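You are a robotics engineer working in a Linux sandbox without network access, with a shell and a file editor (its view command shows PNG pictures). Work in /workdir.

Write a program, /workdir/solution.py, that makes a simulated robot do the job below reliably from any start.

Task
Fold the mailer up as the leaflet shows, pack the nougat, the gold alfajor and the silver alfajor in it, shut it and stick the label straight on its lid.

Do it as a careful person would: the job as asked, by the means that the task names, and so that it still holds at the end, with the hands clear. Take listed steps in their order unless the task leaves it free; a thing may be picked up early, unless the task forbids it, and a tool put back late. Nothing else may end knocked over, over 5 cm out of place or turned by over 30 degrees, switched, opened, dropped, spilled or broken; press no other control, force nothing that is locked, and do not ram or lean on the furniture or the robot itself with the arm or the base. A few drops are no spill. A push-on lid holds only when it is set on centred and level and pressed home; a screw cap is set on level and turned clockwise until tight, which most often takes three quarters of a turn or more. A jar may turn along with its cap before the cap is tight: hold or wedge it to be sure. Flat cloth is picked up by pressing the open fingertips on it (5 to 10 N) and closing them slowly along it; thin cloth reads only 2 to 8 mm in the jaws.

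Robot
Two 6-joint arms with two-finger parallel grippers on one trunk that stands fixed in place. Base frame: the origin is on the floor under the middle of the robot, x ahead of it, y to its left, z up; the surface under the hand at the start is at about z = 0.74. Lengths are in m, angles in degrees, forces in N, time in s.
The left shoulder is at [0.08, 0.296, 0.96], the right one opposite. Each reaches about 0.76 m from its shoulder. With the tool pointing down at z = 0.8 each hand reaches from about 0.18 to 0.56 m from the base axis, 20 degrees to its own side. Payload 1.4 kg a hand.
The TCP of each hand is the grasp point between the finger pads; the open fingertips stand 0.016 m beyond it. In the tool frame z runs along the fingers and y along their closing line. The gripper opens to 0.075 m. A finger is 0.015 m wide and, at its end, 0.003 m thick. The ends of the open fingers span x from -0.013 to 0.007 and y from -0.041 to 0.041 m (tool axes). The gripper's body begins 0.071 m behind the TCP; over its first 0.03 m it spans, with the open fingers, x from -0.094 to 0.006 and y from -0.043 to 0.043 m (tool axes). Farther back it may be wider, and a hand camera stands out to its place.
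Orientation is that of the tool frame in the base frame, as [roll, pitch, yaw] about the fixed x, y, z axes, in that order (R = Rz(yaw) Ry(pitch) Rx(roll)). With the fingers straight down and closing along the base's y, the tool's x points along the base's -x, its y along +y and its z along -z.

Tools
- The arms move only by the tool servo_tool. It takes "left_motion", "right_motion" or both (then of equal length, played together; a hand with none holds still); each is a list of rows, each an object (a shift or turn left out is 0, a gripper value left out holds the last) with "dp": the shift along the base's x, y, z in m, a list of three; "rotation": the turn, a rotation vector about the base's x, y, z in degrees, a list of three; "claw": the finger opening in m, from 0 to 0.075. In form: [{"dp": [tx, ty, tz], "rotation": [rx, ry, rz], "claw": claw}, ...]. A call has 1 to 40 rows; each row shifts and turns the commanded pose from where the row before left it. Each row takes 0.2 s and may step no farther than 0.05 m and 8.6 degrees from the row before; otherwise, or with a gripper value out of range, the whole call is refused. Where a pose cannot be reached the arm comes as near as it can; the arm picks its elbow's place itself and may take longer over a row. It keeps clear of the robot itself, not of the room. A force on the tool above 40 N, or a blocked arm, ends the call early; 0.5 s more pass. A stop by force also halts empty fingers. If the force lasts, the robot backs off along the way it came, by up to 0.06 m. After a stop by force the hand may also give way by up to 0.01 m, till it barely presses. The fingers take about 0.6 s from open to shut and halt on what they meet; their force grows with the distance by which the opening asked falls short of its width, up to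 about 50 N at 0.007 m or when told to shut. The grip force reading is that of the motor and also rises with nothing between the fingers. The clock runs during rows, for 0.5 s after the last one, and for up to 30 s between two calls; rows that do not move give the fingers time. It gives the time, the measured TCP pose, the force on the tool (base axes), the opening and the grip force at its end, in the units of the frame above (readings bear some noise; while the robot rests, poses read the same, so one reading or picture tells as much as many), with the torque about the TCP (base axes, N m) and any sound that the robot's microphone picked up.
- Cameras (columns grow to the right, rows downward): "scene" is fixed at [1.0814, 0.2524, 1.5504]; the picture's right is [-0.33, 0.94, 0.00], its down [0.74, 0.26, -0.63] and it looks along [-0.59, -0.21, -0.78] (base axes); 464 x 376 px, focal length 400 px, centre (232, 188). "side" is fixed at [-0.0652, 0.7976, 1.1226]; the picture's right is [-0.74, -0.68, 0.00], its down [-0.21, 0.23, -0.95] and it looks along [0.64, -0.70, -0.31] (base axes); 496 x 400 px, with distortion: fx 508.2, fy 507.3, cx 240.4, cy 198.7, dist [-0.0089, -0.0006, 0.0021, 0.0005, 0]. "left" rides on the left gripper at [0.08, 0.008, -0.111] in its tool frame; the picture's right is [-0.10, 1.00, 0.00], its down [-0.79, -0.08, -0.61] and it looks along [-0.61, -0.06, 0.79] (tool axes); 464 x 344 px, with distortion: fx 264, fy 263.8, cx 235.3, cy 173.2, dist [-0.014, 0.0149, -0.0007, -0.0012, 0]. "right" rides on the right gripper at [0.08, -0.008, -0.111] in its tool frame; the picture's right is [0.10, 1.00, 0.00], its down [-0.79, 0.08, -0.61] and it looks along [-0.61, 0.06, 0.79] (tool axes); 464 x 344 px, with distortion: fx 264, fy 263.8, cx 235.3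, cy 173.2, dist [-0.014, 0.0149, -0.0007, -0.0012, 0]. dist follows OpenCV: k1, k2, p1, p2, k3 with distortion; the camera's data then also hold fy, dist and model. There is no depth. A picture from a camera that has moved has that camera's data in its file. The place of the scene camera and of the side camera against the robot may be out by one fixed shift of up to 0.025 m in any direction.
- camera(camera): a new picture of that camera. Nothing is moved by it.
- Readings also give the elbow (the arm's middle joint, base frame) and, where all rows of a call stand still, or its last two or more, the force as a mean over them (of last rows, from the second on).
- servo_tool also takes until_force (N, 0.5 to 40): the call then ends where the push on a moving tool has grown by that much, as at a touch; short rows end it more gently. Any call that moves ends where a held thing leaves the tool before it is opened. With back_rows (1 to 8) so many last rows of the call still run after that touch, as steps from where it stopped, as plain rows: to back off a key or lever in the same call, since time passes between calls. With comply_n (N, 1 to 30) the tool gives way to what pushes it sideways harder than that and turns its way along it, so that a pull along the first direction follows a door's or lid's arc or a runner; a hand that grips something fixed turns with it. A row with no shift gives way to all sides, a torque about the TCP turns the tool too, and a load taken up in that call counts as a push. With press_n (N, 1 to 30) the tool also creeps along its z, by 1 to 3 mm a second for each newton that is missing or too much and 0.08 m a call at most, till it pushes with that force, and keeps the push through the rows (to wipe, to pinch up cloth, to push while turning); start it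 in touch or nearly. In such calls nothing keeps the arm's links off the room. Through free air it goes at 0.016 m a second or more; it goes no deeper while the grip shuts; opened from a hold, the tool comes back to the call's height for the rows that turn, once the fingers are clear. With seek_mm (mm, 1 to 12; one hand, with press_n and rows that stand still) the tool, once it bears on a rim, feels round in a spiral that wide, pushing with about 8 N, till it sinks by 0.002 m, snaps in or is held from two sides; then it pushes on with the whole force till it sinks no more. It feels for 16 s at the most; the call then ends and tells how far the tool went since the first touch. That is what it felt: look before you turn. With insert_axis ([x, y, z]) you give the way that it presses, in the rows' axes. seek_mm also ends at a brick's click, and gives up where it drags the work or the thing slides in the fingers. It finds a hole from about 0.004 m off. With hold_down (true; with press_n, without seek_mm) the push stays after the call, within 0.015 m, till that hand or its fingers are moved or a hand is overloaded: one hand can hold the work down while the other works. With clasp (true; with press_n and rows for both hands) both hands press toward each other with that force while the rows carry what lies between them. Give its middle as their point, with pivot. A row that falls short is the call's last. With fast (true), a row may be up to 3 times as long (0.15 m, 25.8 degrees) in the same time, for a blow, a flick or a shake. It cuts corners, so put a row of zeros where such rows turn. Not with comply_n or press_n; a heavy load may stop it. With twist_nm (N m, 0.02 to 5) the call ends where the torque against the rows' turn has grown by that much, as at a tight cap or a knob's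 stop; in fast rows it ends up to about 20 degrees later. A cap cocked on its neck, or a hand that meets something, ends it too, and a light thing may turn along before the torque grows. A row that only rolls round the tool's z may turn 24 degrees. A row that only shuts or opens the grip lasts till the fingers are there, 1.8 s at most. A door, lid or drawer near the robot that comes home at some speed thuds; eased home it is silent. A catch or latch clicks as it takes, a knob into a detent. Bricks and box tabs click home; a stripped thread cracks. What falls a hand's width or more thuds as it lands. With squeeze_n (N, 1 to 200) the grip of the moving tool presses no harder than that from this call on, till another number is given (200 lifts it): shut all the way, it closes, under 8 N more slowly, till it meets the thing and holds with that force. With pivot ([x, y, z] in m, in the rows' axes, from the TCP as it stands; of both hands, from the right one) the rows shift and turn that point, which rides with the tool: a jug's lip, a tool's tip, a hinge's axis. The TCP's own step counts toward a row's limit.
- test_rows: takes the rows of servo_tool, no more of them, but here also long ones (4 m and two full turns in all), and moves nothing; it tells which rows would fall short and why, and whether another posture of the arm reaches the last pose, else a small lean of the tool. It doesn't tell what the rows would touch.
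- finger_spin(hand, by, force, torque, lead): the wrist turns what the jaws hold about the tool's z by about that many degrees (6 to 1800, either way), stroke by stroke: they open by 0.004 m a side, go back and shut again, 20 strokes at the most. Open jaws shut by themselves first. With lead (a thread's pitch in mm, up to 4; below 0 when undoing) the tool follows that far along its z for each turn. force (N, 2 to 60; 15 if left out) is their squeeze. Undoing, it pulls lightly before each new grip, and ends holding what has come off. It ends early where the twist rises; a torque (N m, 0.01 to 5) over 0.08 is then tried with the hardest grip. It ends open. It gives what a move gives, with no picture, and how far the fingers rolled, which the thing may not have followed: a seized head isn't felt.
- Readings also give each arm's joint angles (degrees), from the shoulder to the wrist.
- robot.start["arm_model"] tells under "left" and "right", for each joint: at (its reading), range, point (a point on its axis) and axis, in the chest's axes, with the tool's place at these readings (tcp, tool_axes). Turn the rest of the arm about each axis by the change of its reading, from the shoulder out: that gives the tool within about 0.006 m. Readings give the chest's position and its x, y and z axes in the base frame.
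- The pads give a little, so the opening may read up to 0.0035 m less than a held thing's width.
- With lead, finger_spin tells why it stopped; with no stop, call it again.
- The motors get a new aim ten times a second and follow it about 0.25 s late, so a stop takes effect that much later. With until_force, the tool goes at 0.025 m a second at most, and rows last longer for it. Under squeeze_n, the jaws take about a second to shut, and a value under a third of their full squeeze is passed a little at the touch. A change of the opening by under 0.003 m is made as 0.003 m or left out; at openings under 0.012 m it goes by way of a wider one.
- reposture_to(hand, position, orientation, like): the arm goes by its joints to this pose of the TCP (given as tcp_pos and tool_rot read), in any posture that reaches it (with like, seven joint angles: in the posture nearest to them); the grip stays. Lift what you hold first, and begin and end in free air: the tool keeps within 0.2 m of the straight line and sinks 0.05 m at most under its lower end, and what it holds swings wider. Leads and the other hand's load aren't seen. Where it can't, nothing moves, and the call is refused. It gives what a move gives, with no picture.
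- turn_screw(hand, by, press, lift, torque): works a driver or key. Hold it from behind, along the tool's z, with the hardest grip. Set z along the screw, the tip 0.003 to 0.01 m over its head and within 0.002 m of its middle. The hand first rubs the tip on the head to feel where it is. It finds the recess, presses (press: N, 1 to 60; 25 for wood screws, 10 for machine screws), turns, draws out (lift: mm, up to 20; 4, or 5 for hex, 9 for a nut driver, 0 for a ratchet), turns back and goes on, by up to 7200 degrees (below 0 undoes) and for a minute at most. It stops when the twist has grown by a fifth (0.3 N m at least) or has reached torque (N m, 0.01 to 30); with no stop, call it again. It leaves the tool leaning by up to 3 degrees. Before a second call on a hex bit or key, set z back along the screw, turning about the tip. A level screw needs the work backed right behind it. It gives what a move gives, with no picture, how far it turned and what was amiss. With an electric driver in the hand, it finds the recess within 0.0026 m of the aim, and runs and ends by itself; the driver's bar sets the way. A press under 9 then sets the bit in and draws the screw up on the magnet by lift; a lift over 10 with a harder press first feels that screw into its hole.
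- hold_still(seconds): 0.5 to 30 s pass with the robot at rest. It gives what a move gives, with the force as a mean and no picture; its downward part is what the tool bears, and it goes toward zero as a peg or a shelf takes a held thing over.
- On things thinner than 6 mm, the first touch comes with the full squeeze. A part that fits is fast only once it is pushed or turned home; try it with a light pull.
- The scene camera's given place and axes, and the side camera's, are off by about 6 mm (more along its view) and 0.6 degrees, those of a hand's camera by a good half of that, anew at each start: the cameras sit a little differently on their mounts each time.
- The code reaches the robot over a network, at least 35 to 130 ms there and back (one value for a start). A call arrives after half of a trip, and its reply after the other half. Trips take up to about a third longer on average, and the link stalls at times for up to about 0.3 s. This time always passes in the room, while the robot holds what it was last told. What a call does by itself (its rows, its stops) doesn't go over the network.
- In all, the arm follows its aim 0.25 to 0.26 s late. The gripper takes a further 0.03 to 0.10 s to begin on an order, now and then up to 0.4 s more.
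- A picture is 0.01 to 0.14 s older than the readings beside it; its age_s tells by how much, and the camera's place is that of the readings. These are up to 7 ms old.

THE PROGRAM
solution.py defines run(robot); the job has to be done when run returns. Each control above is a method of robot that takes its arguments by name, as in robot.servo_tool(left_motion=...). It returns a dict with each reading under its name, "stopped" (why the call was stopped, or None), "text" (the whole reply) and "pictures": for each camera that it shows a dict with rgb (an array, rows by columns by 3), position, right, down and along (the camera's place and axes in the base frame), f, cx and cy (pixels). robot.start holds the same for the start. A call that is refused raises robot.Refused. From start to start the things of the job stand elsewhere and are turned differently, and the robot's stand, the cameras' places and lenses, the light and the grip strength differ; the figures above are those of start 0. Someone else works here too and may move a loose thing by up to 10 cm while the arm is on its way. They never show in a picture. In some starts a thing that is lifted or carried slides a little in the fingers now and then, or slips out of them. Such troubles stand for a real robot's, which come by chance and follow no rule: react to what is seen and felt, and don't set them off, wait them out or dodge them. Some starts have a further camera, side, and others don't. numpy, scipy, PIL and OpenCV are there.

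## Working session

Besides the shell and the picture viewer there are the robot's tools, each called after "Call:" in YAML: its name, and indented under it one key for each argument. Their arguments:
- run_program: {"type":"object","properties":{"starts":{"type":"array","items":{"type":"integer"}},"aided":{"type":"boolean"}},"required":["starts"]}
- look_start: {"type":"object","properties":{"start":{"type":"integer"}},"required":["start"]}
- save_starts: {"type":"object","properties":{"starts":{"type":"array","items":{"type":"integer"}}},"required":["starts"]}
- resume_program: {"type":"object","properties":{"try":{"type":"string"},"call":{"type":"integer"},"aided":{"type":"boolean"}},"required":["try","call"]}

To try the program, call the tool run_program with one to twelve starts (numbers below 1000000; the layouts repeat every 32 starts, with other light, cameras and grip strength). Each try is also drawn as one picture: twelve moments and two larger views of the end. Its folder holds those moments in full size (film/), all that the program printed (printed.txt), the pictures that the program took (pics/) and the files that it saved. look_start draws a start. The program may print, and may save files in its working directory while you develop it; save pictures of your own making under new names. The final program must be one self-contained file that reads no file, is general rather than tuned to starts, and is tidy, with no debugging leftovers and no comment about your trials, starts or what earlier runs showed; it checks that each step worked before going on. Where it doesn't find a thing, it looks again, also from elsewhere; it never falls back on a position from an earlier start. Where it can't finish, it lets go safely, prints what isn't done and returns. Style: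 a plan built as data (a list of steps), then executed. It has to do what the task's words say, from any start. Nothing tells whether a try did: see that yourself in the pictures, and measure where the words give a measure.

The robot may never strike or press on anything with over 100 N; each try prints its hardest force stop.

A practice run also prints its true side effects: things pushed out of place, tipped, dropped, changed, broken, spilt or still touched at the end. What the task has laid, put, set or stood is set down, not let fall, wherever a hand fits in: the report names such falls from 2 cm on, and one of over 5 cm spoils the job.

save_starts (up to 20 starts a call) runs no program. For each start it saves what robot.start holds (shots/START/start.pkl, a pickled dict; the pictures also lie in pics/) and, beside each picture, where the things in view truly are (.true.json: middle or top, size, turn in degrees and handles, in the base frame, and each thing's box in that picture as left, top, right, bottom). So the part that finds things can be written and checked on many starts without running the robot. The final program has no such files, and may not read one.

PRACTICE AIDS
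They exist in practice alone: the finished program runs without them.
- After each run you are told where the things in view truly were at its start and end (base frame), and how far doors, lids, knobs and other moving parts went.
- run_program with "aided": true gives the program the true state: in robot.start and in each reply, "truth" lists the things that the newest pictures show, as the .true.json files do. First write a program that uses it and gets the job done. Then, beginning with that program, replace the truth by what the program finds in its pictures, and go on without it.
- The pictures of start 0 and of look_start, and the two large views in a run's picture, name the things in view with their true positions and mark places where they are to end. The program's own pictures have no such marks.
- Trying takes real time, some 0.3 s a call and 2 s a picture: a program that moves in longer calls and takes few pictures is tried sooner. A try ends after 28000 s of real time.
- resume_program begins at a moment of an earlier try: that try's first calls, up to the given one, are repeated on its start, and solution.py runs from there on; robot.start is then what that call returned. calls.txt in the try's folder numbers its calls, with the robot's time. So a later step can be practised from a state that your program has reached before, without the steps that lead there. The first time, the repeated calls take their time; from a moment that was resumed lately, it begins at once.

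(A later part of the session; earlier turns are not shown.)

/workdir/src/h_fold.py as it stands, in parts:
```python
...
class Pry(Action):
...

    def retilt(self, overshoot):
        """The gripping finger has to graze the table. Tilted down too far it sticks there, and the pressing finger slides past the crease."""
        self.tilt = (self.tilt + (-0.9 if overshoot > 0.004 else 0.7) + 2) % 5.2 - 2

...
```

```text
truly, at the start (base frame, m): mailer middle [0.443, 0.083, 0.741], turned -103.0 degrees; nougat middle [0.612, 0.225, 0.748], turned 1.0 degrees; mailer inside top [0.447, 0.083, 0.743], turned -103.0 degrees; gold alfajor middle [0.45, -0.239, 0.749], turned -171.0 degrees; silver alfajor middle [0.558, -0.463, 0.749], turned 23.0 degrees; label middle [0.574, -0.336, 0.815], turned -83.0 degrees; mailer front wall middle [0.355, 0.104, 0.741], turned to -0.0 degrees (shut 90.0, open 0.0); mailer right front ear middle [0.332, 0.003, 0.741], turned to -0.0 degrees (shut 90.0, open 0.0); mailer left front ear middle [0.38, 0.205, 0.741], turned to -0.0 degrees (shut 90.0, open 0.0); mailer right outer wall middle [0.415, -0.033, 0.741], turned to -0.0 degrees (shut 90.0, open 0.0); mailer left outer wall middle [0.471, 0.2, 0.741], turned to -0.0 degrees (shut 90.0, open 0.0); mailer right wall top middle [0.406, -0.072, 0.741], turned to 0.0 degrees (shut 90.0, open 0.0); mailer back wall middle [0.531, 0.062, 0.741], turned to -0.0 degrees (shut 90.0, open 0.0); mailer left wall top middle [0.48, 0.239, 0.741], turned to 0.0 degrees (shut 90.0, open 0.0); mailer right inner wall middle [0.396, -0.11, 0.741], turned to 0.0 degrees (shut 90.0, open 0.0); mailer right back ear middle [0.505, -0.038, 0.741], turned to 0.0 degrees (shut 90.0, open 0.0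)
truly, at the end (base frame, m): mailer middle [0.438, 0.074, 0.742], turned -98.0 degrees; nougat middle [0.612, 0.225, 0.748], turned 1.0 degrees; mailer inside top [0.442, 0.073, 0.743], turned -98.0 degrees; gold alfajor middle [0.45, -0.239, 0.749], turned -171.0 degrees; silver alfajor middle [0.558, -0.463, 0.749], turned 23.0 degrees; label middle [0.574, -0.336, 0.815], turned -83.0 degrees; mailer front wall middle [0.361, 0.085, 0.769], turned to 49.2 degrees (shut 90.0, open 0.0); mailer right front ear middle [0.347, -0.018, 0.768], turned to 0.6 degrees (shut 90.0, open 0.0); mailer right outer wall middle [0.421, -0.045, 0.742], turned to 0.6 degrees (shut 90.0, open 0.0); mailer left front ear middle [0.377, 0.188, 0.768], turned to 0.2 degrees (shut 90.0, open 0.0); mailer right wall top middle [0.415, -0.084, 0.742], turned to -0.1 degrees (shut 90.0, open 0.0); mailer right back ear middle [0.514, -0.022, 0.765], turned to 81.9 degrees (shut 90.0, open 0.0); mailer left outer wall middle [0.456, 0.193, 0.742], turned to 0.2 degrees (shut 90.0, open 0.0); mailer back wall middle [0.528, 0.061, 0.742], turned to -0.1 degrees (shut 90.0, open 0.0); mailer right inner wall middle [0.409, -0.123, 0.743], turned to -0.1 degrees (shut 90.0, open 0.0); mailer left back ear middle [0.538, 0.143, 0.765], turned to 82.2 degrees (shut 90.0, open 0.0)
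truly, parts that move: mailer front wall turns from 90 (shut) to 0 (open) degrees: -0 at the start, -0 to 88.3 on the way, 49.2 at the end; mailer right front ear turns from 90 (shut) to 0 (open) degrees: -0 at the start, -0 to 0.7 on the way, 0.6 at the end; mailer left front ear turns from 90 (shut) to 0 (open) degrees: -0 at the start, -0 to 0.3 on the way, 0.2 at the end; mailer right outer wall turns from 90 (shut) to 0 (open) degrees: -0 at the start, -0 to 0.6 on the way, 0.6 at the end; mailer left outer wall turns from 90 (shut) to 0 (open) degrees: -0 at the start, -0 to 0.2 on the way, 0.2 at the end; mailer right wall top turns from 90 (shut) to 0 (open) degrees: 0 at the start, -0.1 to 0.1 on the way, -0.1 at the end; mailer back wall turns from 90 (shut) to 0 (open) degrees: -0 at the start, -0.5 to 0.3 on the way, -0.1 at the end; mailer left wall top turns from 90 (shut) to 0 (open) degrees: 0 at the start, -0.1 to 0 on the way, -0 at the end
reached 11 sim 421 real 827 cpu 49

start 195: the program ran to its end; ended at 405 s after 240 calls; force stops 1, the hardest at 40 N; side effects: none; picture: runs/085_start195/film.png
truly, at the start (base frame, m): mailer middle [0.443, 0.083, 0.741], turned -103.0 degrees; nougat middle [0.612, 0.225, 0.748], turned 1.0 degrees; mailer inside top [0.447, 0.083, 0.743], turned -103.0 degrees; gold alfajor middle [0.45, -0.239, 0.749], turned -171.0 degrees; silver alfajor middle [0.558, -0.463, 0.749], turned 23.0 degrees; label middle [0.574, -0.336, 0.815], turned -83.0 degrees; mailer right inner wall middle [0.396, -0.11, 0.741], turned to 0.0 degrees (shut 90.0, open 0.0); mailer right wall top middle [0.406, -0.072, 0.741], turned to 0.0 degrees (shut 90.0, open 0.0); mailer right outer wall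 middle [0.415, -0.033, 0.741], turned to -0.0 degrees (shut 90.0, open 0.0); mailer right front ear middle [0.332, 0.003, 0.741], turned to -0.0 degrees (shut 90.0, open 0.0); mailer left inner wall middle [0.489, 0.277, 0.741], turned to 0.0 degrees (shut 90.0, open 0.0); mailer right back ear middle [0.505, -0.038, 0.741], turned to 0.0 degrees (shut 90.0, open 0.0); mailer left wall top middle [0.48, 0.239, 0.741], turned to 0.0 degrees (shut 90.0, open 0.0); mailer left front ear middle [0.38, 0.205, 0.741], turned to -0.0 degrees (shut 90.0, open 0.0); label feeder middle [0.614, -0.331, 0.777], turned -83.0 degrees; mailer left outer wall middle [0.471, 0.2, 0.741], turned to -0.0 degrees (shut 90.0, open 0.0)
truly, at the end (base frame, m): mailer middle [0.436, 0.075, 0.742], turned -101.0 degrees; nougat middle [0.612, 0.225, 0.748], turned 1.0 degrees; mailer inside top [0.44, 0.075, 0.743], turned -101.0 degrees; gold alfajor middle [0.45, -0.239, 0.749], turned -171.0 degrees; silver alfajor middle [0.558, -0.463, 0.749], turned 23.0 degrees; label middle [0.574, -0.336, 0.815], turned -83.0 degrees; mailer front wall middle [0.359, 0.09, 0.768], turned to 48.2 degrees (shut 90.0, open 0.0); mailer right front ear middle [0.341, -0.013, 0.768], turned to 1.1 degrees (shut 90.0, open 0.0); mailer right outer wall middle [0.414, -0.042, 0.742], turned to 0.6 degrees (shut 90.0, open 0.0); mailer left front ear middle [0.379, 0.192, 0.768], turned to 0.7 degrees (shut 90.0, open 0.0); mailer right wall top middle [0.407, -0.082, 0.742], turned to -0.1 degrees (shut 90.0, open 0.0); mailer right back ear middle [0.508, -0.023, 0.765], turned to 82.0 degrees (shut 90.0, open 0.0); mailer left outer wall middle [0.458, 0.193, 0.742], turned to 0.1 degrees (shut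 90.0, open 0.0); mailer back wall middle [0.525, 0.059, 0.742], turned to -0.0 degrees (shut 90.0, open 0.0); mailer right inner wall middle [0.399, -0.12, 0.743], turned to -0.1 degrees (shut 90.0, open 0.0); mailer left back ear middle [0.539, 0.141, 0.765], turned to 82.6 degrees (shut 90.0, open 0.0)
truly, parts that move: mailer right inner wall turns from 90 (shut) to 0 (open) degrees: 0 at the start, -0.1 to 0.1 on the way, -0.1 at the end; mailer right wall top turns from 90 (shut) to 0 (open) degrees: 0 at the start, -0.1 to 0.1 on the way, -0.1 at the end; mailer right outer wall turns from 90 (shut) to 0 (open) degrees: -0 at the start, -0 to 0.6 on the way, 0.6 at the end; mailer right front ear turns from 90 (shut) to 0 (open) degrees: -0 at the start, -0 to 1.4 on the way, 1.1 at the end; mailer left inner wall turns from 90 (shut) to 0 (open) degrees: 0 at the start, 0 to 0 on the way, -0 at the end; mailer right back ear turns from 90 (shut) to 0 (open) degrees: 0 at the start, -0.1 to 141 on the way, 82 at the end; mailer left wall top turns from 90 (shut) to 0 (open) degrees: 0 at the start, 0 to 0 on the way, -0 at the end; mailer left front ear turns from 90 (shut) to 0 (open) degrees: -0 at the start, -0 to 0.8 on the way, 0.7 at the end
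reached 11 sim 405 real 755 cpu 50

start 198: the program ran to its end; ended at 448 s after 262 calls; force stops 0; side effects: none; picture: runs/085_start198/film.png
truly, at the start (base frame, m): mailer middle [0.369, 0.189, 0.741], turned -77.0 degrees; nougat middle [0.741, 0.278, 0.748], turned 73.0 degrees; mailer inside top [0.373, 0.19, 0.743], turned -77.0 degrees; gold alfajor middle [0.33, -0.078, 0.749], turned 54.0 degrees; silver alfajor middle [0.432, -0.351, 0.749], turned -15.0 degrees; label middle [0.428, -0.19, 0.815], turned -73.0 degrees; label feeder middle [0.467, -0.178, 0.777], turned -73.0 degrees; mailer front wall middle [0.281, 0.169, 0.741], turned to -0.0 degrees (shut 90.0, open 0.0); mailer right front ear middle [0.306, 0.068, 0.741], turned to -0.0 degrees (shut 90.0, open 0.0); mailer right inner wall middle [0.414, -0.005, 0.741], turned to 0.0 degrees (shut 90.0, open 0.0); mailer left front ear middle [0.259, 0.271, 0.741], turned to -0.0 degrees (shut 90.0, open 0.0); mailer right wall top middle [0.405, 0.034, 0.741], turned to 0.0 degrees (shut 90.0, open 0.0); mailer right outer wall middle [0.396, 0.072, 0.741], turned to -0.0 degrees (shut 90.0, open 0.0); mailer left outer wall middle [0.342, 0.306, 0.741], turned to -0.0 degrees (shut 90.0, open 0.0); mailer back wall middle [0.457, 0.21, 0.741], turned to -0.0 degrees (shut 90.0, open 0.0); mailer right back ear middle [0.479, 0.108, 0.741], turned to 0.0 degrees (shut 90.0, open 0.0)
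truly, at the end (base frame, m): mailer middle [0.386, 0.202, 0.741], turned -83.0 degrees; nougat middle [0.741, 0.278, 0.748], turned 73.0 degrees; mailer inside top [0.39, 0.203, 0.743], turned -83.0 degrees; gold alfajor middle [0.33, -0.078, 0.749], turned 54.0 degrees; silver alfajor middle [0.432, -0.351, 0.749], turned -15.0 degrees; label middle [0.428, -0.19, 0.815], turned -73.0 degrees; mailer front wall middle [0.312, 0.193, 0.771], turned to 54.2 degrees (shut 90.0, open 0.0); mailer right front ear middle [0.325, 0.09, 0.77], turned to 0.1 degrees (shut 90.0, open 0.0); mailer right outer wall middle [0.401, 0.083, 0.742], turned to 0.3 degrees (shut 90.0, open 0.0); mailer left front ear middle [0.3, 0.296, 0.77], turned to 0.4 degrees (shut 90.0, open 0.0); mailer right wall top middle [0.406, 0.044, 0.742], turned to -0.0 degrees (shut 90.0, open 0.0); mailer right back ear middle [0.485, 0.131, 0.765], turned to 81.4 degrees (shut 90.0, open 0.0); mailer right inner wall middle [0.411, 0.005, 0.742], turned to -0.0 degrees (shut 90.0, open 0.0); mailer back wall middle [0.476, 0.214, 0.741], turned to 0.0 degrees (shut 90.0, open 0.0); mailer left outer wall middle [0.371, 0.321, 0.742], turned to 0.2 degrees (shut 90.0, open 0.0); mailer left back ear middle [0.464, 0.296, 0.765], turned to 82.5 degrees (shut 90.0, open 0.0)
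truly, parts that move: mailer front wall turns from 90 (shut) to 0 (open) degrees: -0 at the start, -0 to 96.4 on the way, 54.2 at the end; mailer right front ear turns from 90 (shut) to 0 (open) degrees: -0 at the start, -0 to 0.1 on the way, 0.1 at the end; mailer right inner wall turns from 90 (shut) to 0 (open) degrees: 0 at the start, 0 to 0 on the way, -0 at the end; mailer left front ear turns from 90 (shut) to 0 (open) degrees: -0 at the start, -0 to 0.4 on the way, 0.4 at the end; mailer right wall top turns from 90 (shut) to 0 (open) degrees: 0 at the start, 0 to 0 on the way, -0 at the end; mailer right outer wall turns from 90 (shut) to 0 (open) degrees: -0 at the start, -0 to 0.5 on the way, 0.3 at the end; mailer left outer wall turns from 90 (shut) to 0 (open) degrees: -0 at the start, -0.1 to 0.4 on the way, 0.2 at the end; mailer back wall turns from 90 (shut) to 0 (open) degrees: -0 at the start, -0.6 to 0.1 on the way, 0 at the end
reached 11 sim 447 real 838 cpu 39

start 277: the program ran to its end; ended at 364 s after 216 calls; force stops 0; side effects: none; picture: runs/085_start277/film.png
truly, at the start (base frame, m): mailer middle [0.389, 0.141, 0.741], turned -81.0 degrees; nougat middle [0.506, 0.378, 0.748], turned -137.0 degrees; mailer inside top [0.393, 0.141, 0.743], turned -81.0 degrees; gold alfajor middle [0.318, -0.111, 0.749], turned 126.0 degrees; silver alfajor middle [0.412, -0.214, 0.749], turned 103.0 degrees; label middle [0.495, -0.212, 0.815], turned -98.0 degrees; mailer front wall middle [0.3, 0.126, 0.741], turned to -0.0 degrees (shut 90.0, open 0.0); mailer left outer wall middle [0.37, 0.259, 0.741], turned to -0.0 degrees (shut 90.0, open 0.0); mailer left front ear middle [0.285, 0.229, 0.741], turned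 to -0.0 degrees (shut 90.0, open 0.0); mailer left wall top middle [0.364, 0.299, 0.741], turned to 0.0 degrees (shut 90.0, open 0.0); mailer back wall middle [0.479, 0.155, 0.741], turned to -0.0 degrees (shut 90.0, open 0.0); mailer left back ear middle [0.461, 0.258, 0.741], turned to 0.0 degrees (shut 90.0, open 0.0); mailer left inner wall middle [0.358, 0.337, 0.741], turned to 0.0 degrees (shut 90.0, open 0.0); mailer right front ear middle [0.318, 0.024, 0.741], turned to -0.0 degrees (shut 90.0, open 0.0); mailer right outer wall middle [0.408, 0.022, 0.741], turned to -0.0 degrees (shut 90.0, open 0.0); mailer right back ear middle [0.494, 0.052, 0.741], turned to 0.0 degrees (shut 90.0, open 0.0)
truly, at the end (base frame, m): mailer middle [0.384, 0.194, 0.742], turned -88.0 degrees; nougat middle [0.506, 0.378, 0.748], turned -137.0 degrees; mailer inside top [0.388, 0.194, 0.743], turned -88.0 degrees; gold alfajor middle [0.318, -0.111, 0.749], turned 126.0 degrees; silver alfajor middle [0.412, -0.214, 0.749], turned 103.0 degrees; label middle [0.495, -0.212, 0.815], turned -98.0 degrees; mailer front wall middle [0.306, 0.191, 0.769], turned to 49.1 degrees (shut 90.0, open 0.0); mailer right front ear middle [0.311, 0.087, 0.768], turned to 0.2 degrees (shut 90.0, open 0.0); mailer right outer wall middle [0.388, 0.074, 0.742], turned to 0.4 degrees (shut 90.0, open 0.0); mailer left front ear middle [0.303, 0.295, 0.768], turned to 0.2 degrees (shut 90.0, open 0.0); mailer right wall top middle [0.39, 0.034, 0.742], turned to -0.0 degrees (shut 90.0, open 0.0); mailer right back ear middle [0.476, 0.114, 0.765], turned to 82.1 degrees (shut 90.0, open 0.0); mailer right inner wall middle [0.391, -0.005, 0.742], turned to -0.0 degrees (shut 90.0,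 open 0.0); mailer back wall middle [0.474, 0.197, 0.742], turned to -0.0 degrees (shut 90.0, open 0.0); mailer left outer wall middle [0.379, 0.314, 0.742], turned to 0.0 degrees (shut 90.0, open 0.0); mailer left back ear middle [0.47, 0.28, 0.765], turned to 82.3 degrees (shut 90.0, open 0.0)
truly, parts that move: mailer front wall turns from 90 (shut) to 0 (open) degrees: -0 at the start, -0 to 88.1 on the way, 49.1 at the end; mailer left outer wall turns from 90 (shut) to 0 (open) degrees: -0 at the start, -0.1 to 0.1 on the way, 0 at the end; mailer left front ear turns from 90 (shut) to 0 (open) degrees: -0 at the start, -0 to 0.2 on the way, 0.2 at the end; mailer left wall top turns from 90 (shut) to 0 (open) degrees: 0 at the start, 0 to 0.1 on the way, 0.1 at the end; mailer back wall turns from 90 (shut) to 0 (open) degrees: -0 at the start, -0.4 to 0.2 on the way, -0 at the end; mailer left back ear turns from 90 (shut) to 0 (open) degrees: 0 at the start, 0 to 141.4 on the way, 82.3 at the end; mailer left inner wall turns from 90 (shut) to 0 (open) degrees: 0 at the start, 0 to 0.1 on the way, 0.1 at the end; mailer right front ear turns from 90 (shut) to 0 (open) degrees: -0 at the start, -0 to 0.2 on the way, 0.2 at the end
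reached 11 sim 363 real 685 cpu 35

start 1031: the program ran to its end; ended at 471 s after 281 calls; force stops 0; side effects: none; picture: runs/085_start1031/film.png
truly, at the start (base frame, m): mailer middle [0.474, 0.124, 0.741], turned -84.0 degrees; nougat middle [0.685, 0.362, 0.748], turned 165.0 degrees; mailer inside top [0.478, 0.124, 0.743], turned -84.0 degrees; gold alfajor middle [0.366, -0.169, 0.749], turned -73.0 degrees; silver alfajor middle [0.363, -0.276, 0.749], turned 40.0 degrees; label middle [0.508, -0.239, 0.815], turned -76.0 degrees; mailer left front ear middle [0.374, 0.218, 0.741], turned to 0.0 degrees (shut 90.0, open 0.0); mailer front wall middle [0.384, 0.115, 0.741], turned to 0.0 degrees (shut 90.0, open 0.0); mailer left outer wall middle [0.461, 0.243, 0.742], turned to 0.0 degrees (shut 90.0, open 0.0); mailer left wall top middle [0.457, 0.283, 0.742], turned to 0.0 degrees (shut 90.0, open 0.0); mailer right front ear middle [0.396, 0.011, 0.741], turned to -0.0 degrees (shut 90.0, open 0.0); mailer left inner wall middle [0.453, 0.322, 0.742], turned to 0.0 degrees (shut 90.0, open 0.0); mailer right inner wall middle [0.494, -0.074, 0.742], turned to 0.0 degrees (shut 90.0, open 0.0); mailer right wall top middle [0.49, -0.035, 0.742], turned to 0.0 degrees (shut 90.0, open 0.0); mailer right outer wall middle [0.486, 0.005, 0.742], turned to 0.0 degrees (shut 90.0, open 0.0); mailer left back ear middle [0.551, 0.237, 0.742], turned to 0.0 degrees (shut 90.0, open 0.0)
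truly, at the end (base frame, m): mailer middle [0.423, 0.16, 0.742], turned -87.0 degrees; nougat middle [0.685, 0.362, 0.748], turned 165.0 degrees; mailer inside top [0.427, 0.16, 0.743], turned -87.0 degrees; gold alfajor middle [0.366, -0.169, 0.749], turned -73.0 degrees; silver alfajor middle [0.363, -0.276, 0.749], turned 40.0 degrees; label middle [0.508, -0.239, 0.815], turned -76.0 degrees; mailer front wall middle [0.347, 0.156, 0.77], turned to 52.0 degrees (shut 90.0, open 0.0); mailer right front ear middle [0.354, 0.052, 0.769], turned to 0.2 degrees (shut 90.0, open 0.0); mailer right outer wall middle [0.43, 0.04, 0.742], turned to 0.3 degrees (shut 90.0, open 0.0); mailer left front ear middle [0.342, 0.26, 0.769], turned to 0.1 degrees (shut 90.0, open 0.0); mailer right wall top middle [0.433, 0.001, 0.742], turned to -0.1 degrees (shut 90.0, open 0.0); mailer right back ear middle [0.517, 0.082, 0.765], turned to 81.9 degrees (shut 90.0, open 0.0); mailer right inner wall middle [0.435, -0.038, 0.742], turned to -0.1 degrees (shut 90.0, open 0.0); mailer back wall middle [0.514, 0.166, 0.742], turned to -0.0 degrees (shut 90.0, open 0.0); mailer left outer wall middle [0.416, 0.28, 0.742], turned to 0.1 degrees (shut 90.0, open 0.0); mailer left back ear middle [0.507, 0.248, 0.765], turned to 82.3 degrees (shut 90.0, open 0.0)
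truly, parts that move: mailer left front ear turns from 90 (shut) to 0 (open) degrees: 0 at the start, 0 to 0.2 on the way, 0.1 at the end; mailer front wall turns from 90 (shut) to 0 (open) degrees: 0 at the start, 0 to 93.3 on the way, 52 at the end; mailer left outer wall turns from 90 (shut) to 0 (open) degrees: 0 at the start, 0 to 0.3 on the way, 0.1 at the end; mailer left wall top turns from 90 (shut) to 0 (open) degrees: 0 at the start, 0 to 0 on the way, 0 at the end; mailer right front ear turns from 90 (shut) to 0 (open) degrees: -0 at the start, -0 to 0.2 on the way, 0.2 at the end; mailer left inner wall turns from 90 (shut) to 0 (open) degrees: 0 at the start, 0 to 0 on the way, -0 at the end; mailer right inner wall turns from 90 (shut) to 0 (open) degrees: 0 at the start, -0.1 to 0 on the way, -0.1 at the end; mailer right wall top turns from 90 (shut) to 0 (open) degrees: 0 at the start, -0.1 to 0 on the way, -0.1 at the end
reached 11 sim 471 real 830 cpu 41

start 222: the program ran to its end; ended at 496 s after 273 calls; force stops 0; side effects: none; picture: runs/085_start222/film.png
truly, at the start (base frame, m): mailer middle [0.463, -0.04, 0.741], turned -62.0 degrees; nougat middle [0.772, 0.15, 0.748], turned 73.0 degrees; mailer inside top [0.467, -0.038, 0.743], turned -62.0 degrees; gold alfajor middle [0.402, -0.321, 0.749], turned -95.0 degrees; silver alfajor middle [0.513, -0.478, 0.749], turned 34.0 degrees; label middle [0.563, -0.32, 0.815], turned -107.0 degrees; mailer left front ear middle [0.336, 0.01, 0.741], turned to -0.0 degrees (shut 90.0, open 0.0); mailer left wall top middle [0.388, 0.101, 0.741], turned to 0.0 degrees (shut 90.0, open 0.0); mailer left inner wall middle [0.37, 0.136, 0.741], turned to 0.0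 degrees (shut 90.0, open 0.0); mailer left outer wall middle [0.407, 0.066, 0.741], turned to -0.0 degrees (shut 90.0, open 0.0); mailer front wall middle [0.384, -0.082, 0.741], turned to -0.0 degrees (shut 90.0, open 0.0); mailer left back ear middle [0.493, 0.094, 0.741], turned to 0.0 degrees (shut 90.0, open 0.0); mailer right front ear middle [0.434, -0.174, 0.741], turned to -0.0 degrees (shut 90.0, open 0.0); mailer back wall middle [0.543, 0.003, 0.741], turned to -0.0 degrees (shut 90.0, open 0.0); mailer right outer wall middle [0.52, -0.146, 0.741], turned to -0.0 degrees (shut 90.0, open 0.0); mailer left lid wing middle [0.575, 0.132, 0.741], turned to 0.0 degrees (shut 90.0, open 0.0)
truly, at the end (base frame, m): mailer middle [0.427, 0.17, 0.742], turned -86.0 degrees; nougat middle [0.772, 0.15, 0.748], turned 73.0 degrees; mailer inside top [0.431, 0.171, 0.743], turned -86.0 degrees; gold alfajor middle [0.402, -0.321, 0.749], turned -95.0 degrees; silver alfajor middle [0.513, -0.478, 0.749], turned 34.0 degrees; label middle [0.563, -0.32, 0.815], turned -107.0 degrees; mailer front wall middle [0.347, 0.164, 0.767], turned to 44.4 degrees (shut 90.0, open 0.0); mailer right front ear middle [0.356, 0.061, 0.766], turned to 0.1 degrees (shut 90.0, open 0.0); mailer right outer wall middle [0.436, 0.051, 0.742], turned to 0.2 degrees (shut 90.0, open 0.0); mailer left front ear middle [0.34, 0.268, 0.766], turned to 0.1 degrees (shut 90.0, open 0.0); mailer right wall top middle [0.439, 0.011, 0.742], turned to -0.1 degrees (shut 90.0, open 0.0); mailer right back ear middle [0.522, 0.094, 0.765], turned to 82.2 degrees (shut 90.0, open 0.0); mailer right inner wall middle [0.442, -0.028, 0.742], turned to -0.1 degrees (shut 90.0, open 0.0); mailer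 back wall middle [0.517, 0.177, 0.742], turned to -0.0 degrees (shut 90.0, open 0.0); mailer left outer wall middle [0.418, 0.29, 0.742], turned to 0.0 degrees (shut 90.0, open 0.0); mailer left back ear middle [0.509, 0.26, 0.765], turned to 82.4 degrees (shut 90.0, open 0.0)
truly, parts that move: mailer left front ear turns from 90 (shut) to 0 (open) degrees: -0 at the start, -0 to 0.1 on the way, 0.1 at the end; mailer left wall top turns from 90 (shut) to 0 (open) degrees: 0 at the start, -0.1 to 0 on the way, -0.1 at the end; mailer left inner wall turns from 90 (shut) to 0 (open) degrees: 0 at the start, 0 to 0 on the way, -0 at the end; mailer left outer wall turns from 90 (shut) to 0 (open) degrees: -0 at the start, -0.1 to 0.2 on the way, 0 at the end; mailer front wall turns from 90 (shut) to 0 (open) degrees: -0 at the start, -0 to 80.2 on the way, 44.4 at the end; mailer left back ear turns from 90 (shut) to 0 (open) degrees: 0 at the start, 0 to 141.2 on the way, 82.4 at the end; mailer right front ear turns from 90 (shut) to 0 (open) degrees: -0 at the start, -0 to 0.1 on the way, 0.1 at the end; mailer back wall turns from 90 (shut) to 0 (open) degrees: -0 at the start, -0.5 to 0.1 on the way, -0 at the end
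reached 11 sim 496 real 923 cpu 44
```

```bash
cd /workdir; python3 /tmp/prystat2.py 085 | sort -k2,2 -s | cut -c1-260; for s in 1027 3 35 67 99 131 163 195 198 277 1031 222; do echo "== $s"; grep "tilt " runs/085_start$s/log.txt | tr '\n' ';' | sed 's/  */ /g; s/overshoot/o/g; s/shift/s/g; s/tilt/t/g'; echo; grep -n -i "stop\|UNFIN" runs/085_start$s/log.txt | cut -c1-200; done
```

```text
085_start1027 front L3 r+48 p1>26 70,67→24 | r+48 p2>29 66,53→49
085_start1031 front L7 l-48 p1>26 63,53→8 | l-48 p2>35 69,68→31 | l-48 p2>35 51,50→52
085_start131 front L3 l-48 p2>38 70,63→26 | r+48 p1>25 66,53→49
085_start163 front L3 l-48 p2>40 70,65→25 | r+48 p2>29 66,53→49
085_start195 front L3 l-48 p2>40 53,-→-1 | l-48 p1>40 58,52→1 | r+48 p2>25 70,67→24 | r+48 p2>26 69,54→48
085_start198 front L6 l-48 p2>21 63,52→1 | l-48 p1>24 67,52→1 | l-48 p1>26 69,53→2 | l-48 p2>29 69,52→8 | l-48 p2>32 70,57→34 | l-48 p2>32 49,48→54
085_start222 front L30 l-48 p1>33 70,55→26 | l-40 p2>23 69,53→44
085_start277 front L21 l-48 p1>24 64,64→23 | l-48 p2>35 67,53→49
085_start3 front L3 l-48 p1>39 70,54→28 | r+48 p2>27 69,51→50
085_start35 front L3 l-48 p1>36 69,69→22 | r+48 p2>30 67,53→49
085_start67 front L3 l-48 p1>40 72,53→10 | r+48 p2>25 72,68→32 | r+48 p3>26 50,50→53
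085_start99 front L3 l-48 p2>40 69,66→26 | r+48 p4>28 55,54→49
085_start1027 left  L3 l+56 p3>15 51,39→0 | l+56 p2>15 52,37→0 | l+56 p4>17 42,37→7 | l+56 p5>20 51,45→32 | l+56 p5>21 30,29→61
085_start1031 left  L7 l+56 p1>9 45,44→29 | l+56 p1>12 32,31→61
085_start131 left  L3 l+56 p2>12 54,37→6 | l+56 p1>14 54,45→32 | l+56 p2>14 42,29→58
085_start163 left  L3 l+56 p2>15 51,39→3 | l+56 p4>18 41,-→2 | l+56 p1>16 48,45→29 | l+56 p2>18 31,30→59
085_start195 left  L3 l+56 p2>15 42,42→28 | l+56 p3>17 33,31→60
085_start198 left  L6 l+56 p2>4 46,43→29 | l+56 p1>6 32,31→62
085_start222 left  L30 l+56 p2>10 59,37→None | l+56 p2>10 57,38→None | l+56 p1>9 57,44→28 | l+56 p2>13 46,32→58
085_start277 left  L21 l+56 p1>4 50,38→8 | l+56 p2>6 54,41→37 | l+56 p2>6 28,27→64
085_start3 left  L3 l+56 p1>12 50,38→3 | l+56 p2>12 47,42→29 | l+56 p2>14 44,31→59
085_start35 left  L3 l+56 p2>14 53,38→8 | l+56 p2>19 52,37→33 | l+56 p3>21 29,28→63
085_start67 left  L3 l+56 p2>14 52,38→6 | l+56 p2>15 51,43→34 | l+56 p3>16 28,28→62
085_start99 left  L3 l+56 p4>15 39,-→None | l+56 p4>15 53,39→1 | l+56 p2>10 46,43→30 | l+56 p2>12 32,31→60
085_start1027 right L3 r-38 p10>39 44,44→17 | l-56 p14>2 54,45→38
085_start1031 right L7 l-56 p8>1 51,40→0 | l-56 p9>1 56,38→1 | l-56 p9>1 47,44→28 | l-56 p6>0 42,33→57 | l-56 p5>1 27,26→67
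085_start131 right L3 r-38 p10>38 44,41→11 | l-56 p14>2 45,40→38
085_start163 right L3 r-38 p11>38 45,37→6 | r-38 p11>39 50,44→24 | l-56 p14>2 43,40→46
085_start195 right L3 r-38 p11>39 39,-→None | r-38 p11>40 47,44→18 | l-56 p14>1 46,42→42
085_start198 right L6 l-56 p2>1 54,39→None | l-56 p2>2 43,41→24 | l-56 p2>2 43,40→48
085_start222 right L30 l-56 p12>2 50,38→4 | l-56 p12>1 45,44→29 | l-56 p8>2 42,38→51
085_start277 right L21 l-56 p4>1 51,39→3 | l-56 p3>0 51,44→29 | l-56 p1>1 31,31→59
085_start3 right L3 r-38 p10>38 41,-→None | r-38 p11>39 51,38→7 | l-56 p14>2 55,45→33 | l-56 p13>3 31,30→60
085_start35 right L3 r-38 p10>37 47,42→14 | l-56 p14>2 46,40→40
085_start67 right L3 r-38 p11>39 42,39→5 | r-38 p11>40 47,44→23 | l-56 p14>2 44,32→58
085_start99 right L3 r-38 p12>40 51,40→2 | r-38 p12>40 44,42→14 | l-56 p14>2 43,43→38
== 1027
 t 1.2 s 3.8 o 6.5; t 0.3 s -1.7 o -5.3; t 1.2 s 0.0 o -0.9; t 1.9 s 0.5 o -0.7; t 2.6 s 3.1 o 6.8; t 1.7 s -2.5 o -3.4; t 2.4 s -6.5 o -1.2; t 1.2 s -1.1 o 5.5; t 0.3 s -1.8 o 0.2;
87:   [130 servo_tool] stopped in row 2 (left hand): the force on the tool passed its limit at 40 N (the readings are from after the stop); the commanded pose is now the measured one
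88:cut short stopped in row 2 (left hand): the force on the tool passed its limit at 40 N (the readings are from after the stop); the commanded pose is now the measured one []
97:   [145 servo_tool] stopped in row 20 (left hand): the force on the tool passed its limit at 40 N (the readings are from after the stop); the commanded pose is now the measured one
98:cut short stopped in row 20 (left hand): the force on the tool passed its limit at 40 N (the readings are from after the stop); the commanded pose is now the measured one []
== 3
 t 1.2 s 5.0 o 9.4; t 0.3 s 1.5 o 0.5; t 1.0 s -1.1 o -4.3; t 1.7 s -5.0 o 0.1; t 1.2 s 2.0 o 1.5; t 1.9 s 3.9 o 5.2; t 1.0 s -3.5 o -4.3; t 1.2 s -1.0 o 5.7; t 0.3 s -1.9 o -4.1;
== 35
 t 1.2 s 1.5 o 2.4; t 1.9 s 1.7 o 2.8; t 1.2 s -0.6 o -2.5; t 1.9 s -1.5 o -3.1; t 2.6 s -6.1 o -0.5; t 1.2 s -1.7 o 5.4; t 0.3 s -2.1 o 0.3;
89:   [136 servo_tool] stopped in row 18 (left hand): the force on the tool passed its limit at 40 N (the readings are from after the stop); the commanded pose is now the measured one
90:cut short stopped in row 18 (left hand): the force on the tool passed its limit at 40 N (the readings are from after the stop); the commanded pose is now the measured one []
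97:   [145 servo_tool] stopped in row 2 (left hand): the force on the tool passed its limit at 40 N (the readings are from after the stop); the commanded pose is now the measured one
98:cut short stopped in row 2 (left hand): the force on the tool passed its limit at 40 N (the readings are from after the stop); the commanded pose is now the measured one []
== 67
 t 1.2 s 3.9 o 7.7; t 0.3 s 2.2 o 3.3; t 1.0 s -0.2 o 0.4; t 1.2 s -0.2 o -1.7; t 1.9 s -1.1 o -2.3; t 2.6 s -9.1 o -3.4; t 1.2 s -0.9 o 4.6; t 0.3 s -0.6 o 3.8; t 1.0 s -7.8 o -2.5;
== 99
 t 1.2 s -0.2 o -1.3; t 1.9 s 4.2 o 6.9; t 1.0 s -1.3 o 0.9; t 1.2 s 9.4 o 14.6; t 0.3 s -0.4 o -2.4; t 1.0 s 2.6 o 4.3; t 0.1 s -7.4 o -2.1; t 1.2 s -1.3 o 5.7; t 0.3 s -5.7 o 0.9;
97:   [151 servo_tool] stopped in row 18 (left hand): the force on the tool passed its limit at 40 N (the readings are from after the stop); the commanded pose is now the measured one
98:cut short stopped in row 18 (left hand): the force on the tool passed its limit at 40 N (the readings are from after the stop); the commanded pose is now the measured one []
== 131
 t 1.2 s 4.5 o 7.2; t 0.3 s 0.7 o 2.1; t 1.2 s -0.5 o -2.7; t 1.9 s -2.7 o -5.0; t 2.6 s -3.3 o -4.1; t 1.2 s -1.1 o 5.5; t 0.3 s -1.5 o -1.0;
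100:   [153 servo_tool] stopped in row 17 (left hand): the held thing left the tool; the commanded pose is now the measured one
101:cut short stopped in row 17 (left hand): the held thing left the tool; the commanded pose is now the measured one []
== 163
 t 1.2 s 2.9 o 5.3; t 0.3 s -0.8 o -1.1; t 1.0 s -0.1 o 0.8; t 1.2 s -0.7 o -1.7; t 1.9 s 6.0 o 10.1; t 1.0 s 0.4 o 1.0; t 1.7 s -6.0 o -0.3; t 1.2 s -1.1 o 5.6; t 0.3 s -2.9 o -1.7;
91:   [137 servo_tool] stopped in row 3 (left hand): the force on the tool passed its limit at 40 N (the readings are from after the stop); the commanded pose is now the measured one
92:cut short stopped in row 3 (left hand): the force on the tool passed its limit at 40 N (the readings are from after the stop); the commanded pose is now the measured one []
== 195
 t 1.2 s 5.2 o 10.2; t 0.3 s 1.0 o 2.3; t 1.0 s 0.4 o 0.9; t 1.2 s 5.1 o 8.8; t 0.3 s -5.8 o -0.9; t 1.2 s 6.9 o 22.1; t 0.3 s 5.9 o 18.5; t -0.6 s -1.2 o 5.6; t -1.5 s -1.9 o -1.6;
136:   [200 servo_tool] stopped in row 1 (left hand): the force on the tool passed its limit at 40 N (the readings are from after the stop); the commanded pose is now the measured one
137:cut short stopped in row 1 (left hand): the force on the tool passed its limit at 40 N (the readings are from after the stop); the commanded pose is now the measured one []
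== 198
 t 1.2 s 1.3 o -1.2; t 1.9 s 5.4 o 8.4; t 1.0 s -1.4 o -0.6; t 1.2 s 4.1 o 5.7; t 0.3 s -8.3 o -3.1; t 1.2 s 3.7 o 13.7; t 0.3 s 1.9 o 10.1; t -0.6 s -1.5 o 5.3; t -1.5 s -1.3 o 5.5; t 2.8 s -1.6 o 4.3; t 1.9 s -9.0 o -3.3;
== 277
 t 1.2 s 2.2 o 1.3; t 1.9 s 1.9 o 1.2; t 2.6 s -5.7 o 0.4; t 1.2 s -1.1 o -1.4; t 1.9 s -1.3 o -3.8; t 2.6 s -7.9 o -2.8; t 1.2 s 3.3 o 12.8; t 0.3 s -2.4 o 0.1;
== 1031
 t 1.2 s 4.1 o 3.1; t 1.9 s 0.7 o -2.9; t 2.6 s 5.3 o 6.4; t 1.7 s -1.5 o -0.9; t 2.4 s -5.6 o 0.1; t 1.2 s 4.6 o 7.0; t 0.3 s -8.3 o -3.5; t 1.2 s 3.4 o 13.7; t 0.3 s -0.7 o 5.6; t -0.6 s -5.7 o 0.1;
76:   [140 servo_tool] stopped in row 19 (left hand): the held thing left the tool; the commanded pose is now the measured one
77:cut short stopped in row 19 (left hand): the held thing left the tool; the commanded pose is now the measured one []
== 222
 t 1.2 s 1.7 o 1.2; t 1.9 s 4.3 o 6.4; t 1.0 s 0.3 o 0.8; t 1.2 s -0.5 o -5.5; t 1.9 s -1.4 o -5.0; t 2.6 s -0.9 o -4.5; t -1.9 s -2.0 o -3.7; t 1.2 s -1.6 o 5.2; t 0.3 s -1.6 o -1.9;
```

```bash
cd /workdir; sed -n 62,112p runs/085_start1027/log.txt | cut -c1-200; echo; sed -n 78,104p runs/085_start35/log.txt | cut -c1-200; echo; sed -n 128,140p runs/085_start195/log.txt | cut -c1-200;  sed -n 84,94p runs/085_start163/log.txt | cut -c1-200
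```

```text
  shut    l off[0 1 6] F[ 0.2 0.2 -1.8] Rbe62 M[0.433, 0.08, 0.742] -10
  opening 0.002
  fold    l off[-2 2 -1] F[ 2.7 -1.9 -7.7] lid1 Rbe141 M[0.438, 0.085, 0.742] -13
  dwell   l off[-2 1 -1] F[ 2.7 -1.9 -8. ] lid1 Rbe142 M[0.438, 0.085, 0.742] -13
  ease    l off[ 4 -3 3] F[-0.5 0.3 -0.2] lid0 Rbe83 M[0.44, 0.077, 0.742] -11
   [104 servo_tool] left hand out of reach, approached as far as the arm can: row 1 (row 1: the arm can't take that pose from this posture; short by 0.0 m and 3.0 degrees)
cut short None ["left hand out of reach, approached as far as the arm can: row 1 (row 1: the arm can't take that pose from this posture; short by 0.0 m and 3.0 degrees)"]
  leave   l off[1 0 3] F[ 0.3 -0.1 -0.9] lid0 Rbe83 M[0.44, 0.077, 0.742] -11
  look [(348, 364), (131, 162), (139, 173)] err 0.4 -0.3 0.4 Rbe 85/83
== saved 7 call 110 sim 201 real 413 {'camera': [49, 63, 49, 0], 'servo_tool': [50, 227, 0, 183], 'test_rows': [6, 22, 0, 0], 'hold_still': [3, 34, 0, 17], 'reposture_to': [2, 2, 0, 2]}
STEP 7 Pry
PLAN Pry left back ear ['left', 1, 56] cost 0.05 worst 0.02 1 side=0.0525 along=0.0849 pitch=3.24 end pitch=15.5 call 110
   [111 test_rows] every row is in reach
   [113 test_rows] every row is in reach
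  look [(263, 295), (111, 146), (174, 202)] err 1.4 -0.6 0.2 Rbe 85/83
  near    l off[-9 1 -5] F[ 0.3 -0.2 0.4] lid0 Rbe83 M[0.44, 0.077, 0.742] -11
  press   l off[-1 2 -2] F[ 1.1  0.8 -11.3] lid0 Rbe83 M[0.44, 0.077, 0.742] -11
  opening 0.0517 0.061799999999999994
  tilt 1.2 shift 0.0 overshoot -0.9
  roll    l off[ 2 -2 -5] F[ -0.8  0.3 -11.5] Rbe83 M[0.44, 0.079, 0.742] -11
  opening 0.0393
  leave   l off[ 9 0 -7] F[-2.8 0.2 1. ] Rbe83 M[0.438, 0.076, 0.742] -11
  look [(257, 300), (3, 151), (179, 207)] err 0.7 -0.9 0.5 Lbe -2/0 Rbe 85/83
PLAN Pry left back ear ['left', 1, 56] cost 0.04 worst 0.00 1 side=0.674 along=0.0844 pitch=2.56 end pitch=15.1 call 128
   [129 test_rows] every row is in reach
   [130 servo_tool] stopped in row 2 (left hand): the force on the tool passed its limit at 40 N (the readings are from after the stop); the commanded pose is now the measured one
cut short stopped in row 2 (left hand): the force on the tool passed its limit at 40 N (the readings are from after the stop); the commanded pose is now the measured one []
   [133 test_rows] every row is in reach
  look [(262, 297), (126, 163), (181, 207)] err 2.9 -1.0 0.3 Rbe 85/83
  near    l off[-5 -1 -4] F[1.1 0.2 1.5] Rbe83 M[0.438, 0.076, 0.742] -11
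  press   l off[ 1 1 -2] F[ 1.1  0.5 -10.9] Rbe83 M[0.438, 0.076, 0.741] -11
  opening 0.0522 0.061799999999999994
  tilt 1.9 shift 0.5 overshoot -0.7
  roll    l off[ 7 -5 -4] F[ -0.2  0.2 -12. ] Rbe83 M[0.439, 0.078, 0.742] -11
  opening 0.0375
   [145 servo_tool] stopped in row 20 (left hand): the force on the tool passed its limit at 40 N (the readings are from after the stop); the commanded pose is now the measured one
cut short stopped in row 20 (left hand): the force on the tool passed its limit at 40 N (the readings are from after the stop); the commanded pose is now the measured one []
  leave   l off[ -8  0 -13] F[2.6 0.9 7.8] Rbe83 M[0.445, 0.069, 0.742] -10
  look [(277, 302), (10, 123), (170, 200)] err 0.4 -1.4 0.1 Lbe -2/0 Rbe 85/83
PLAN Pry left back ear ['left', 1, 56] cost 0.06 worst 0.01 1 side=-0.681 along=0.0842 pitch=4.43 end pitch=17.1 call 150
   [151 test_rows] every row is in reach
   [153 test_rows] every row is in reach
  look [(256, 292), (81, 158), (176, 204)] err -0.3 -0.9 0.4 Lbe -3/0 Rbe 84/83
  near    l off[-7 1 -3] F[0.9 0. 0.8] Rbe83 M[0.445, 0.069, 0.742] -10
  press   l off[2 2 0] F[ 1.1  0.7 -11.4] Rbe83 M[0.445, 0.069, 0.742] -10
  opening 0.0423 0.061799999999999994
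  tilt 2.6 shift 3.1 overshoot 6.8
  roll    l off[ 4 1 -6] F[ -0.9 -0.8 -12.1] Rbe83 M[0.445, 0.07, 0.742] -10
  opening 0.0372
  leave   l off[-1 0 -4] F[-0.1 0.  0.9] Lbe7 Rbe83 M[0.446, 0.067, 0.742] -9
  look [(190, 288), (135, 175), (178, 201)] err 4.3 -1.8 -0.1 Lbe 7/7 Rbe 85/83

  roll    l off[ 19 -11  7] F[ -0.5  0.8 -13.2] Lbe8 Rbe82 M[0.431, 0.084, 0.742] -9
  opening 0.038
  leave   l off[ 2 1 -2] F[0.6 0.1 1.5] Lbe8 Rbe82 M[0.436, 0.075, 0.742] -8
  look [(170, 206), (163, 187), (195, 208)] err 3.7 -0.9 0.6 Lbe 9/8 Rbe 83/82
PLAN Pry left back ear ['left', 1, 56] cost 0.07 worst 0.01 1 side=-0.208 along=0.0847 pitch=2.02 end pitch=19.1 call 125
   [126 test_rows] every row is in reach
  look [(131, 206), (118, 154), (188, 203)] err 5.3 -1.7 0.5 Lbe 9/8 Rbe 83/82
  near    l off[-3 0 -5] F[ 1.3 -0.2 2.8] Lbe8 Rbe82 M[0.436, 0.075, 0.742] -8
  press   l off[ 3 -1 -3] F[ 1.  1.5 -10.5] Lbe8 Rbe82 M[0.436, 0.075, 0.742] -8
  opening 0.0524 0.06122258420790472
  tilt 1.9 shift -1.5 overshoot -3.1
   [136 servo_tool] stopped in row 18 (left hand): the force on the tool passed its limit at 40 N (the readings are from after the stop); the commanded pose is now the measured one
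cut short stopped in row 18 (left hand): the force on the tool passed its limit at 40 N (the readings are from after the stop); the commanded pose is now the measured one []
  roll    l off[ 3 -4 6] F[-0.  0.8 -0.5] Lbe33 Rbe82 M[0.435, 0.073, 0.742] -7
  opening 0.0374
  leave   l off[ 11 -1 -12] F[-3.4 0.4 2.3] Lbe33 Rbe82 M[0.434, 0.075, 0.742] -7
  look [(68, 206), (147, 177), (200, 219)] err 12.1 -3.6 0.5 Lbe 35/33 Rbe 83/82
PLAN Pry left back ear ['left', 1, 56] cost 0.09 worst 0.00 1 side=0.00628 along=0.084 pitch=3.85 end pitch=21 call 143
   [144 test_rows] every row is in reach
   [145 servo_tool] stopped in row 2 (left hand): the force on the tool passed its limit at 40 N (the readings are from after the stop); the commanded pose is now the measured one
cut short stopped in row 2 (left hand): the force on the tool passed its limit at 40 N (the readings are from after the stop); the commanded pose is now the measured one []
   [148 test_rows] every row is in reach
   [150 test_rows] every row is in reach
  look [(149, 196), (127, 159), (203, 215)] err 4.7 -1.7 0.6 Lbe 36/33 Rbe 83/82
  near    l off[2 1 3] F[ 0. -0.1 -0.6] Lbe33 Rbe82 M[0.434, 0.075, 0.742] -7
  press   l off[ 0 0 -3] F[ 1.4  1.3 -10.7] Lbe33 Rbe82 M[0.434, 0.075, 0.742] -7
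  opening 0.0293 0.05265697993608925

   [189 test_rows] every row is in reach
  look [(346, 394), (103, 131), (146, 181)] err -0.2 -1.4 0.1 f 3/-1 Lbe 83/83 Rbe 86/82
  near    l off[12 1 -1] F[-2.3 0.4 3.6] f-3 Lbe83 Rbe82 Rfe1 M[0.436, 0.078, 0.743] -10
  press   l off[ 9 -3 2] F[ -2.  -0.6 -11.2] b-1 f-4 Lbe83 Rbe82 Rfe1 M[0.434, 0.078, 0.744] -10
  opening 0.0584 0.075
  tilt 0.3 shift 5.9 overshoot 18.5
  roll    l off[ 6 2 -8] F[ -0.3 -0.3 -12.1] Lbe83 Rbe82 Rfe1 M[0.434, 0.077, 0.742] -10
  opening 0.0521
   [200 servo_tool] stopped in row 1 (left hand): the force on the tool passed its limit at 40 N (the readings are from after the stop); the commanded pose is now the measured one
cut short stopped in row 1 (left hand): the force on the tool passed its limit at 40 N (the readings are from after the stop); the commanded pose is now the measured one []
  leave   l off[1 1 1] F[-0. -0.1 -0.4] f1 Lbe83 Lfe1 Rbe82 Rfe1 M[0.438, 0.074, 0.742] -10
  look [(353, 402), (126, 146), (168, 202)] err -0.3 -0.5 0.2 f 3/1 Lbe 83/83 Rbe 85/82
PLAN Pry front ['right', 1, 48] cost 0.13 worst 0.01 3 side=-0.715 along=0.0407 pitch=2.78 end pitch=25.1 call 206
  look [(293, 305), (112, 152), (199, 217)] err 3.1 -1.2 0.6 Rbe 85/82
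  near    l off[-3 0 -5] F[0.3 0.1 1.5] Rbe82 M[0.433, 0.074, 0.742] -11
  press   l off[ 0 1 -2] F[ 1.3  0.8 -10.7] Rbe82 M[0.433, 0.074, 0.742] -11
  opening 0.0518 0.061799999999999994
  tilt 1.2 shift -0.7 overshoot -1.7
  roll    l off[ 17 -11  8] F[ -0.7  1.4 -14.7] Lbe3 Rbe82 M[0.434, 0.076, 0.742] -11
  opening 0.0397
   [137 servo_tool] stopped in row 3 (left hand): the force on the tool passed its limit at 40 N (the readings are from after the stop); the commanded pose is now the measured one
cut short stopped in row 3 (left hand): the force on the tool passed its limit at 40 N (the readings are from after the stop); the commanded pose is now the measured one []
  leave   l off[ 5 0 -5] F[-0.6 0.2 2. ] f1 Lbe3 Rbe82 M[0.436, 0.069, 0.742] -9
  look [(120, 325), (144, 172), (212, 218)] err 11.3 -1.9 0.2 Lbe 3/3 Rbe 84/82
```

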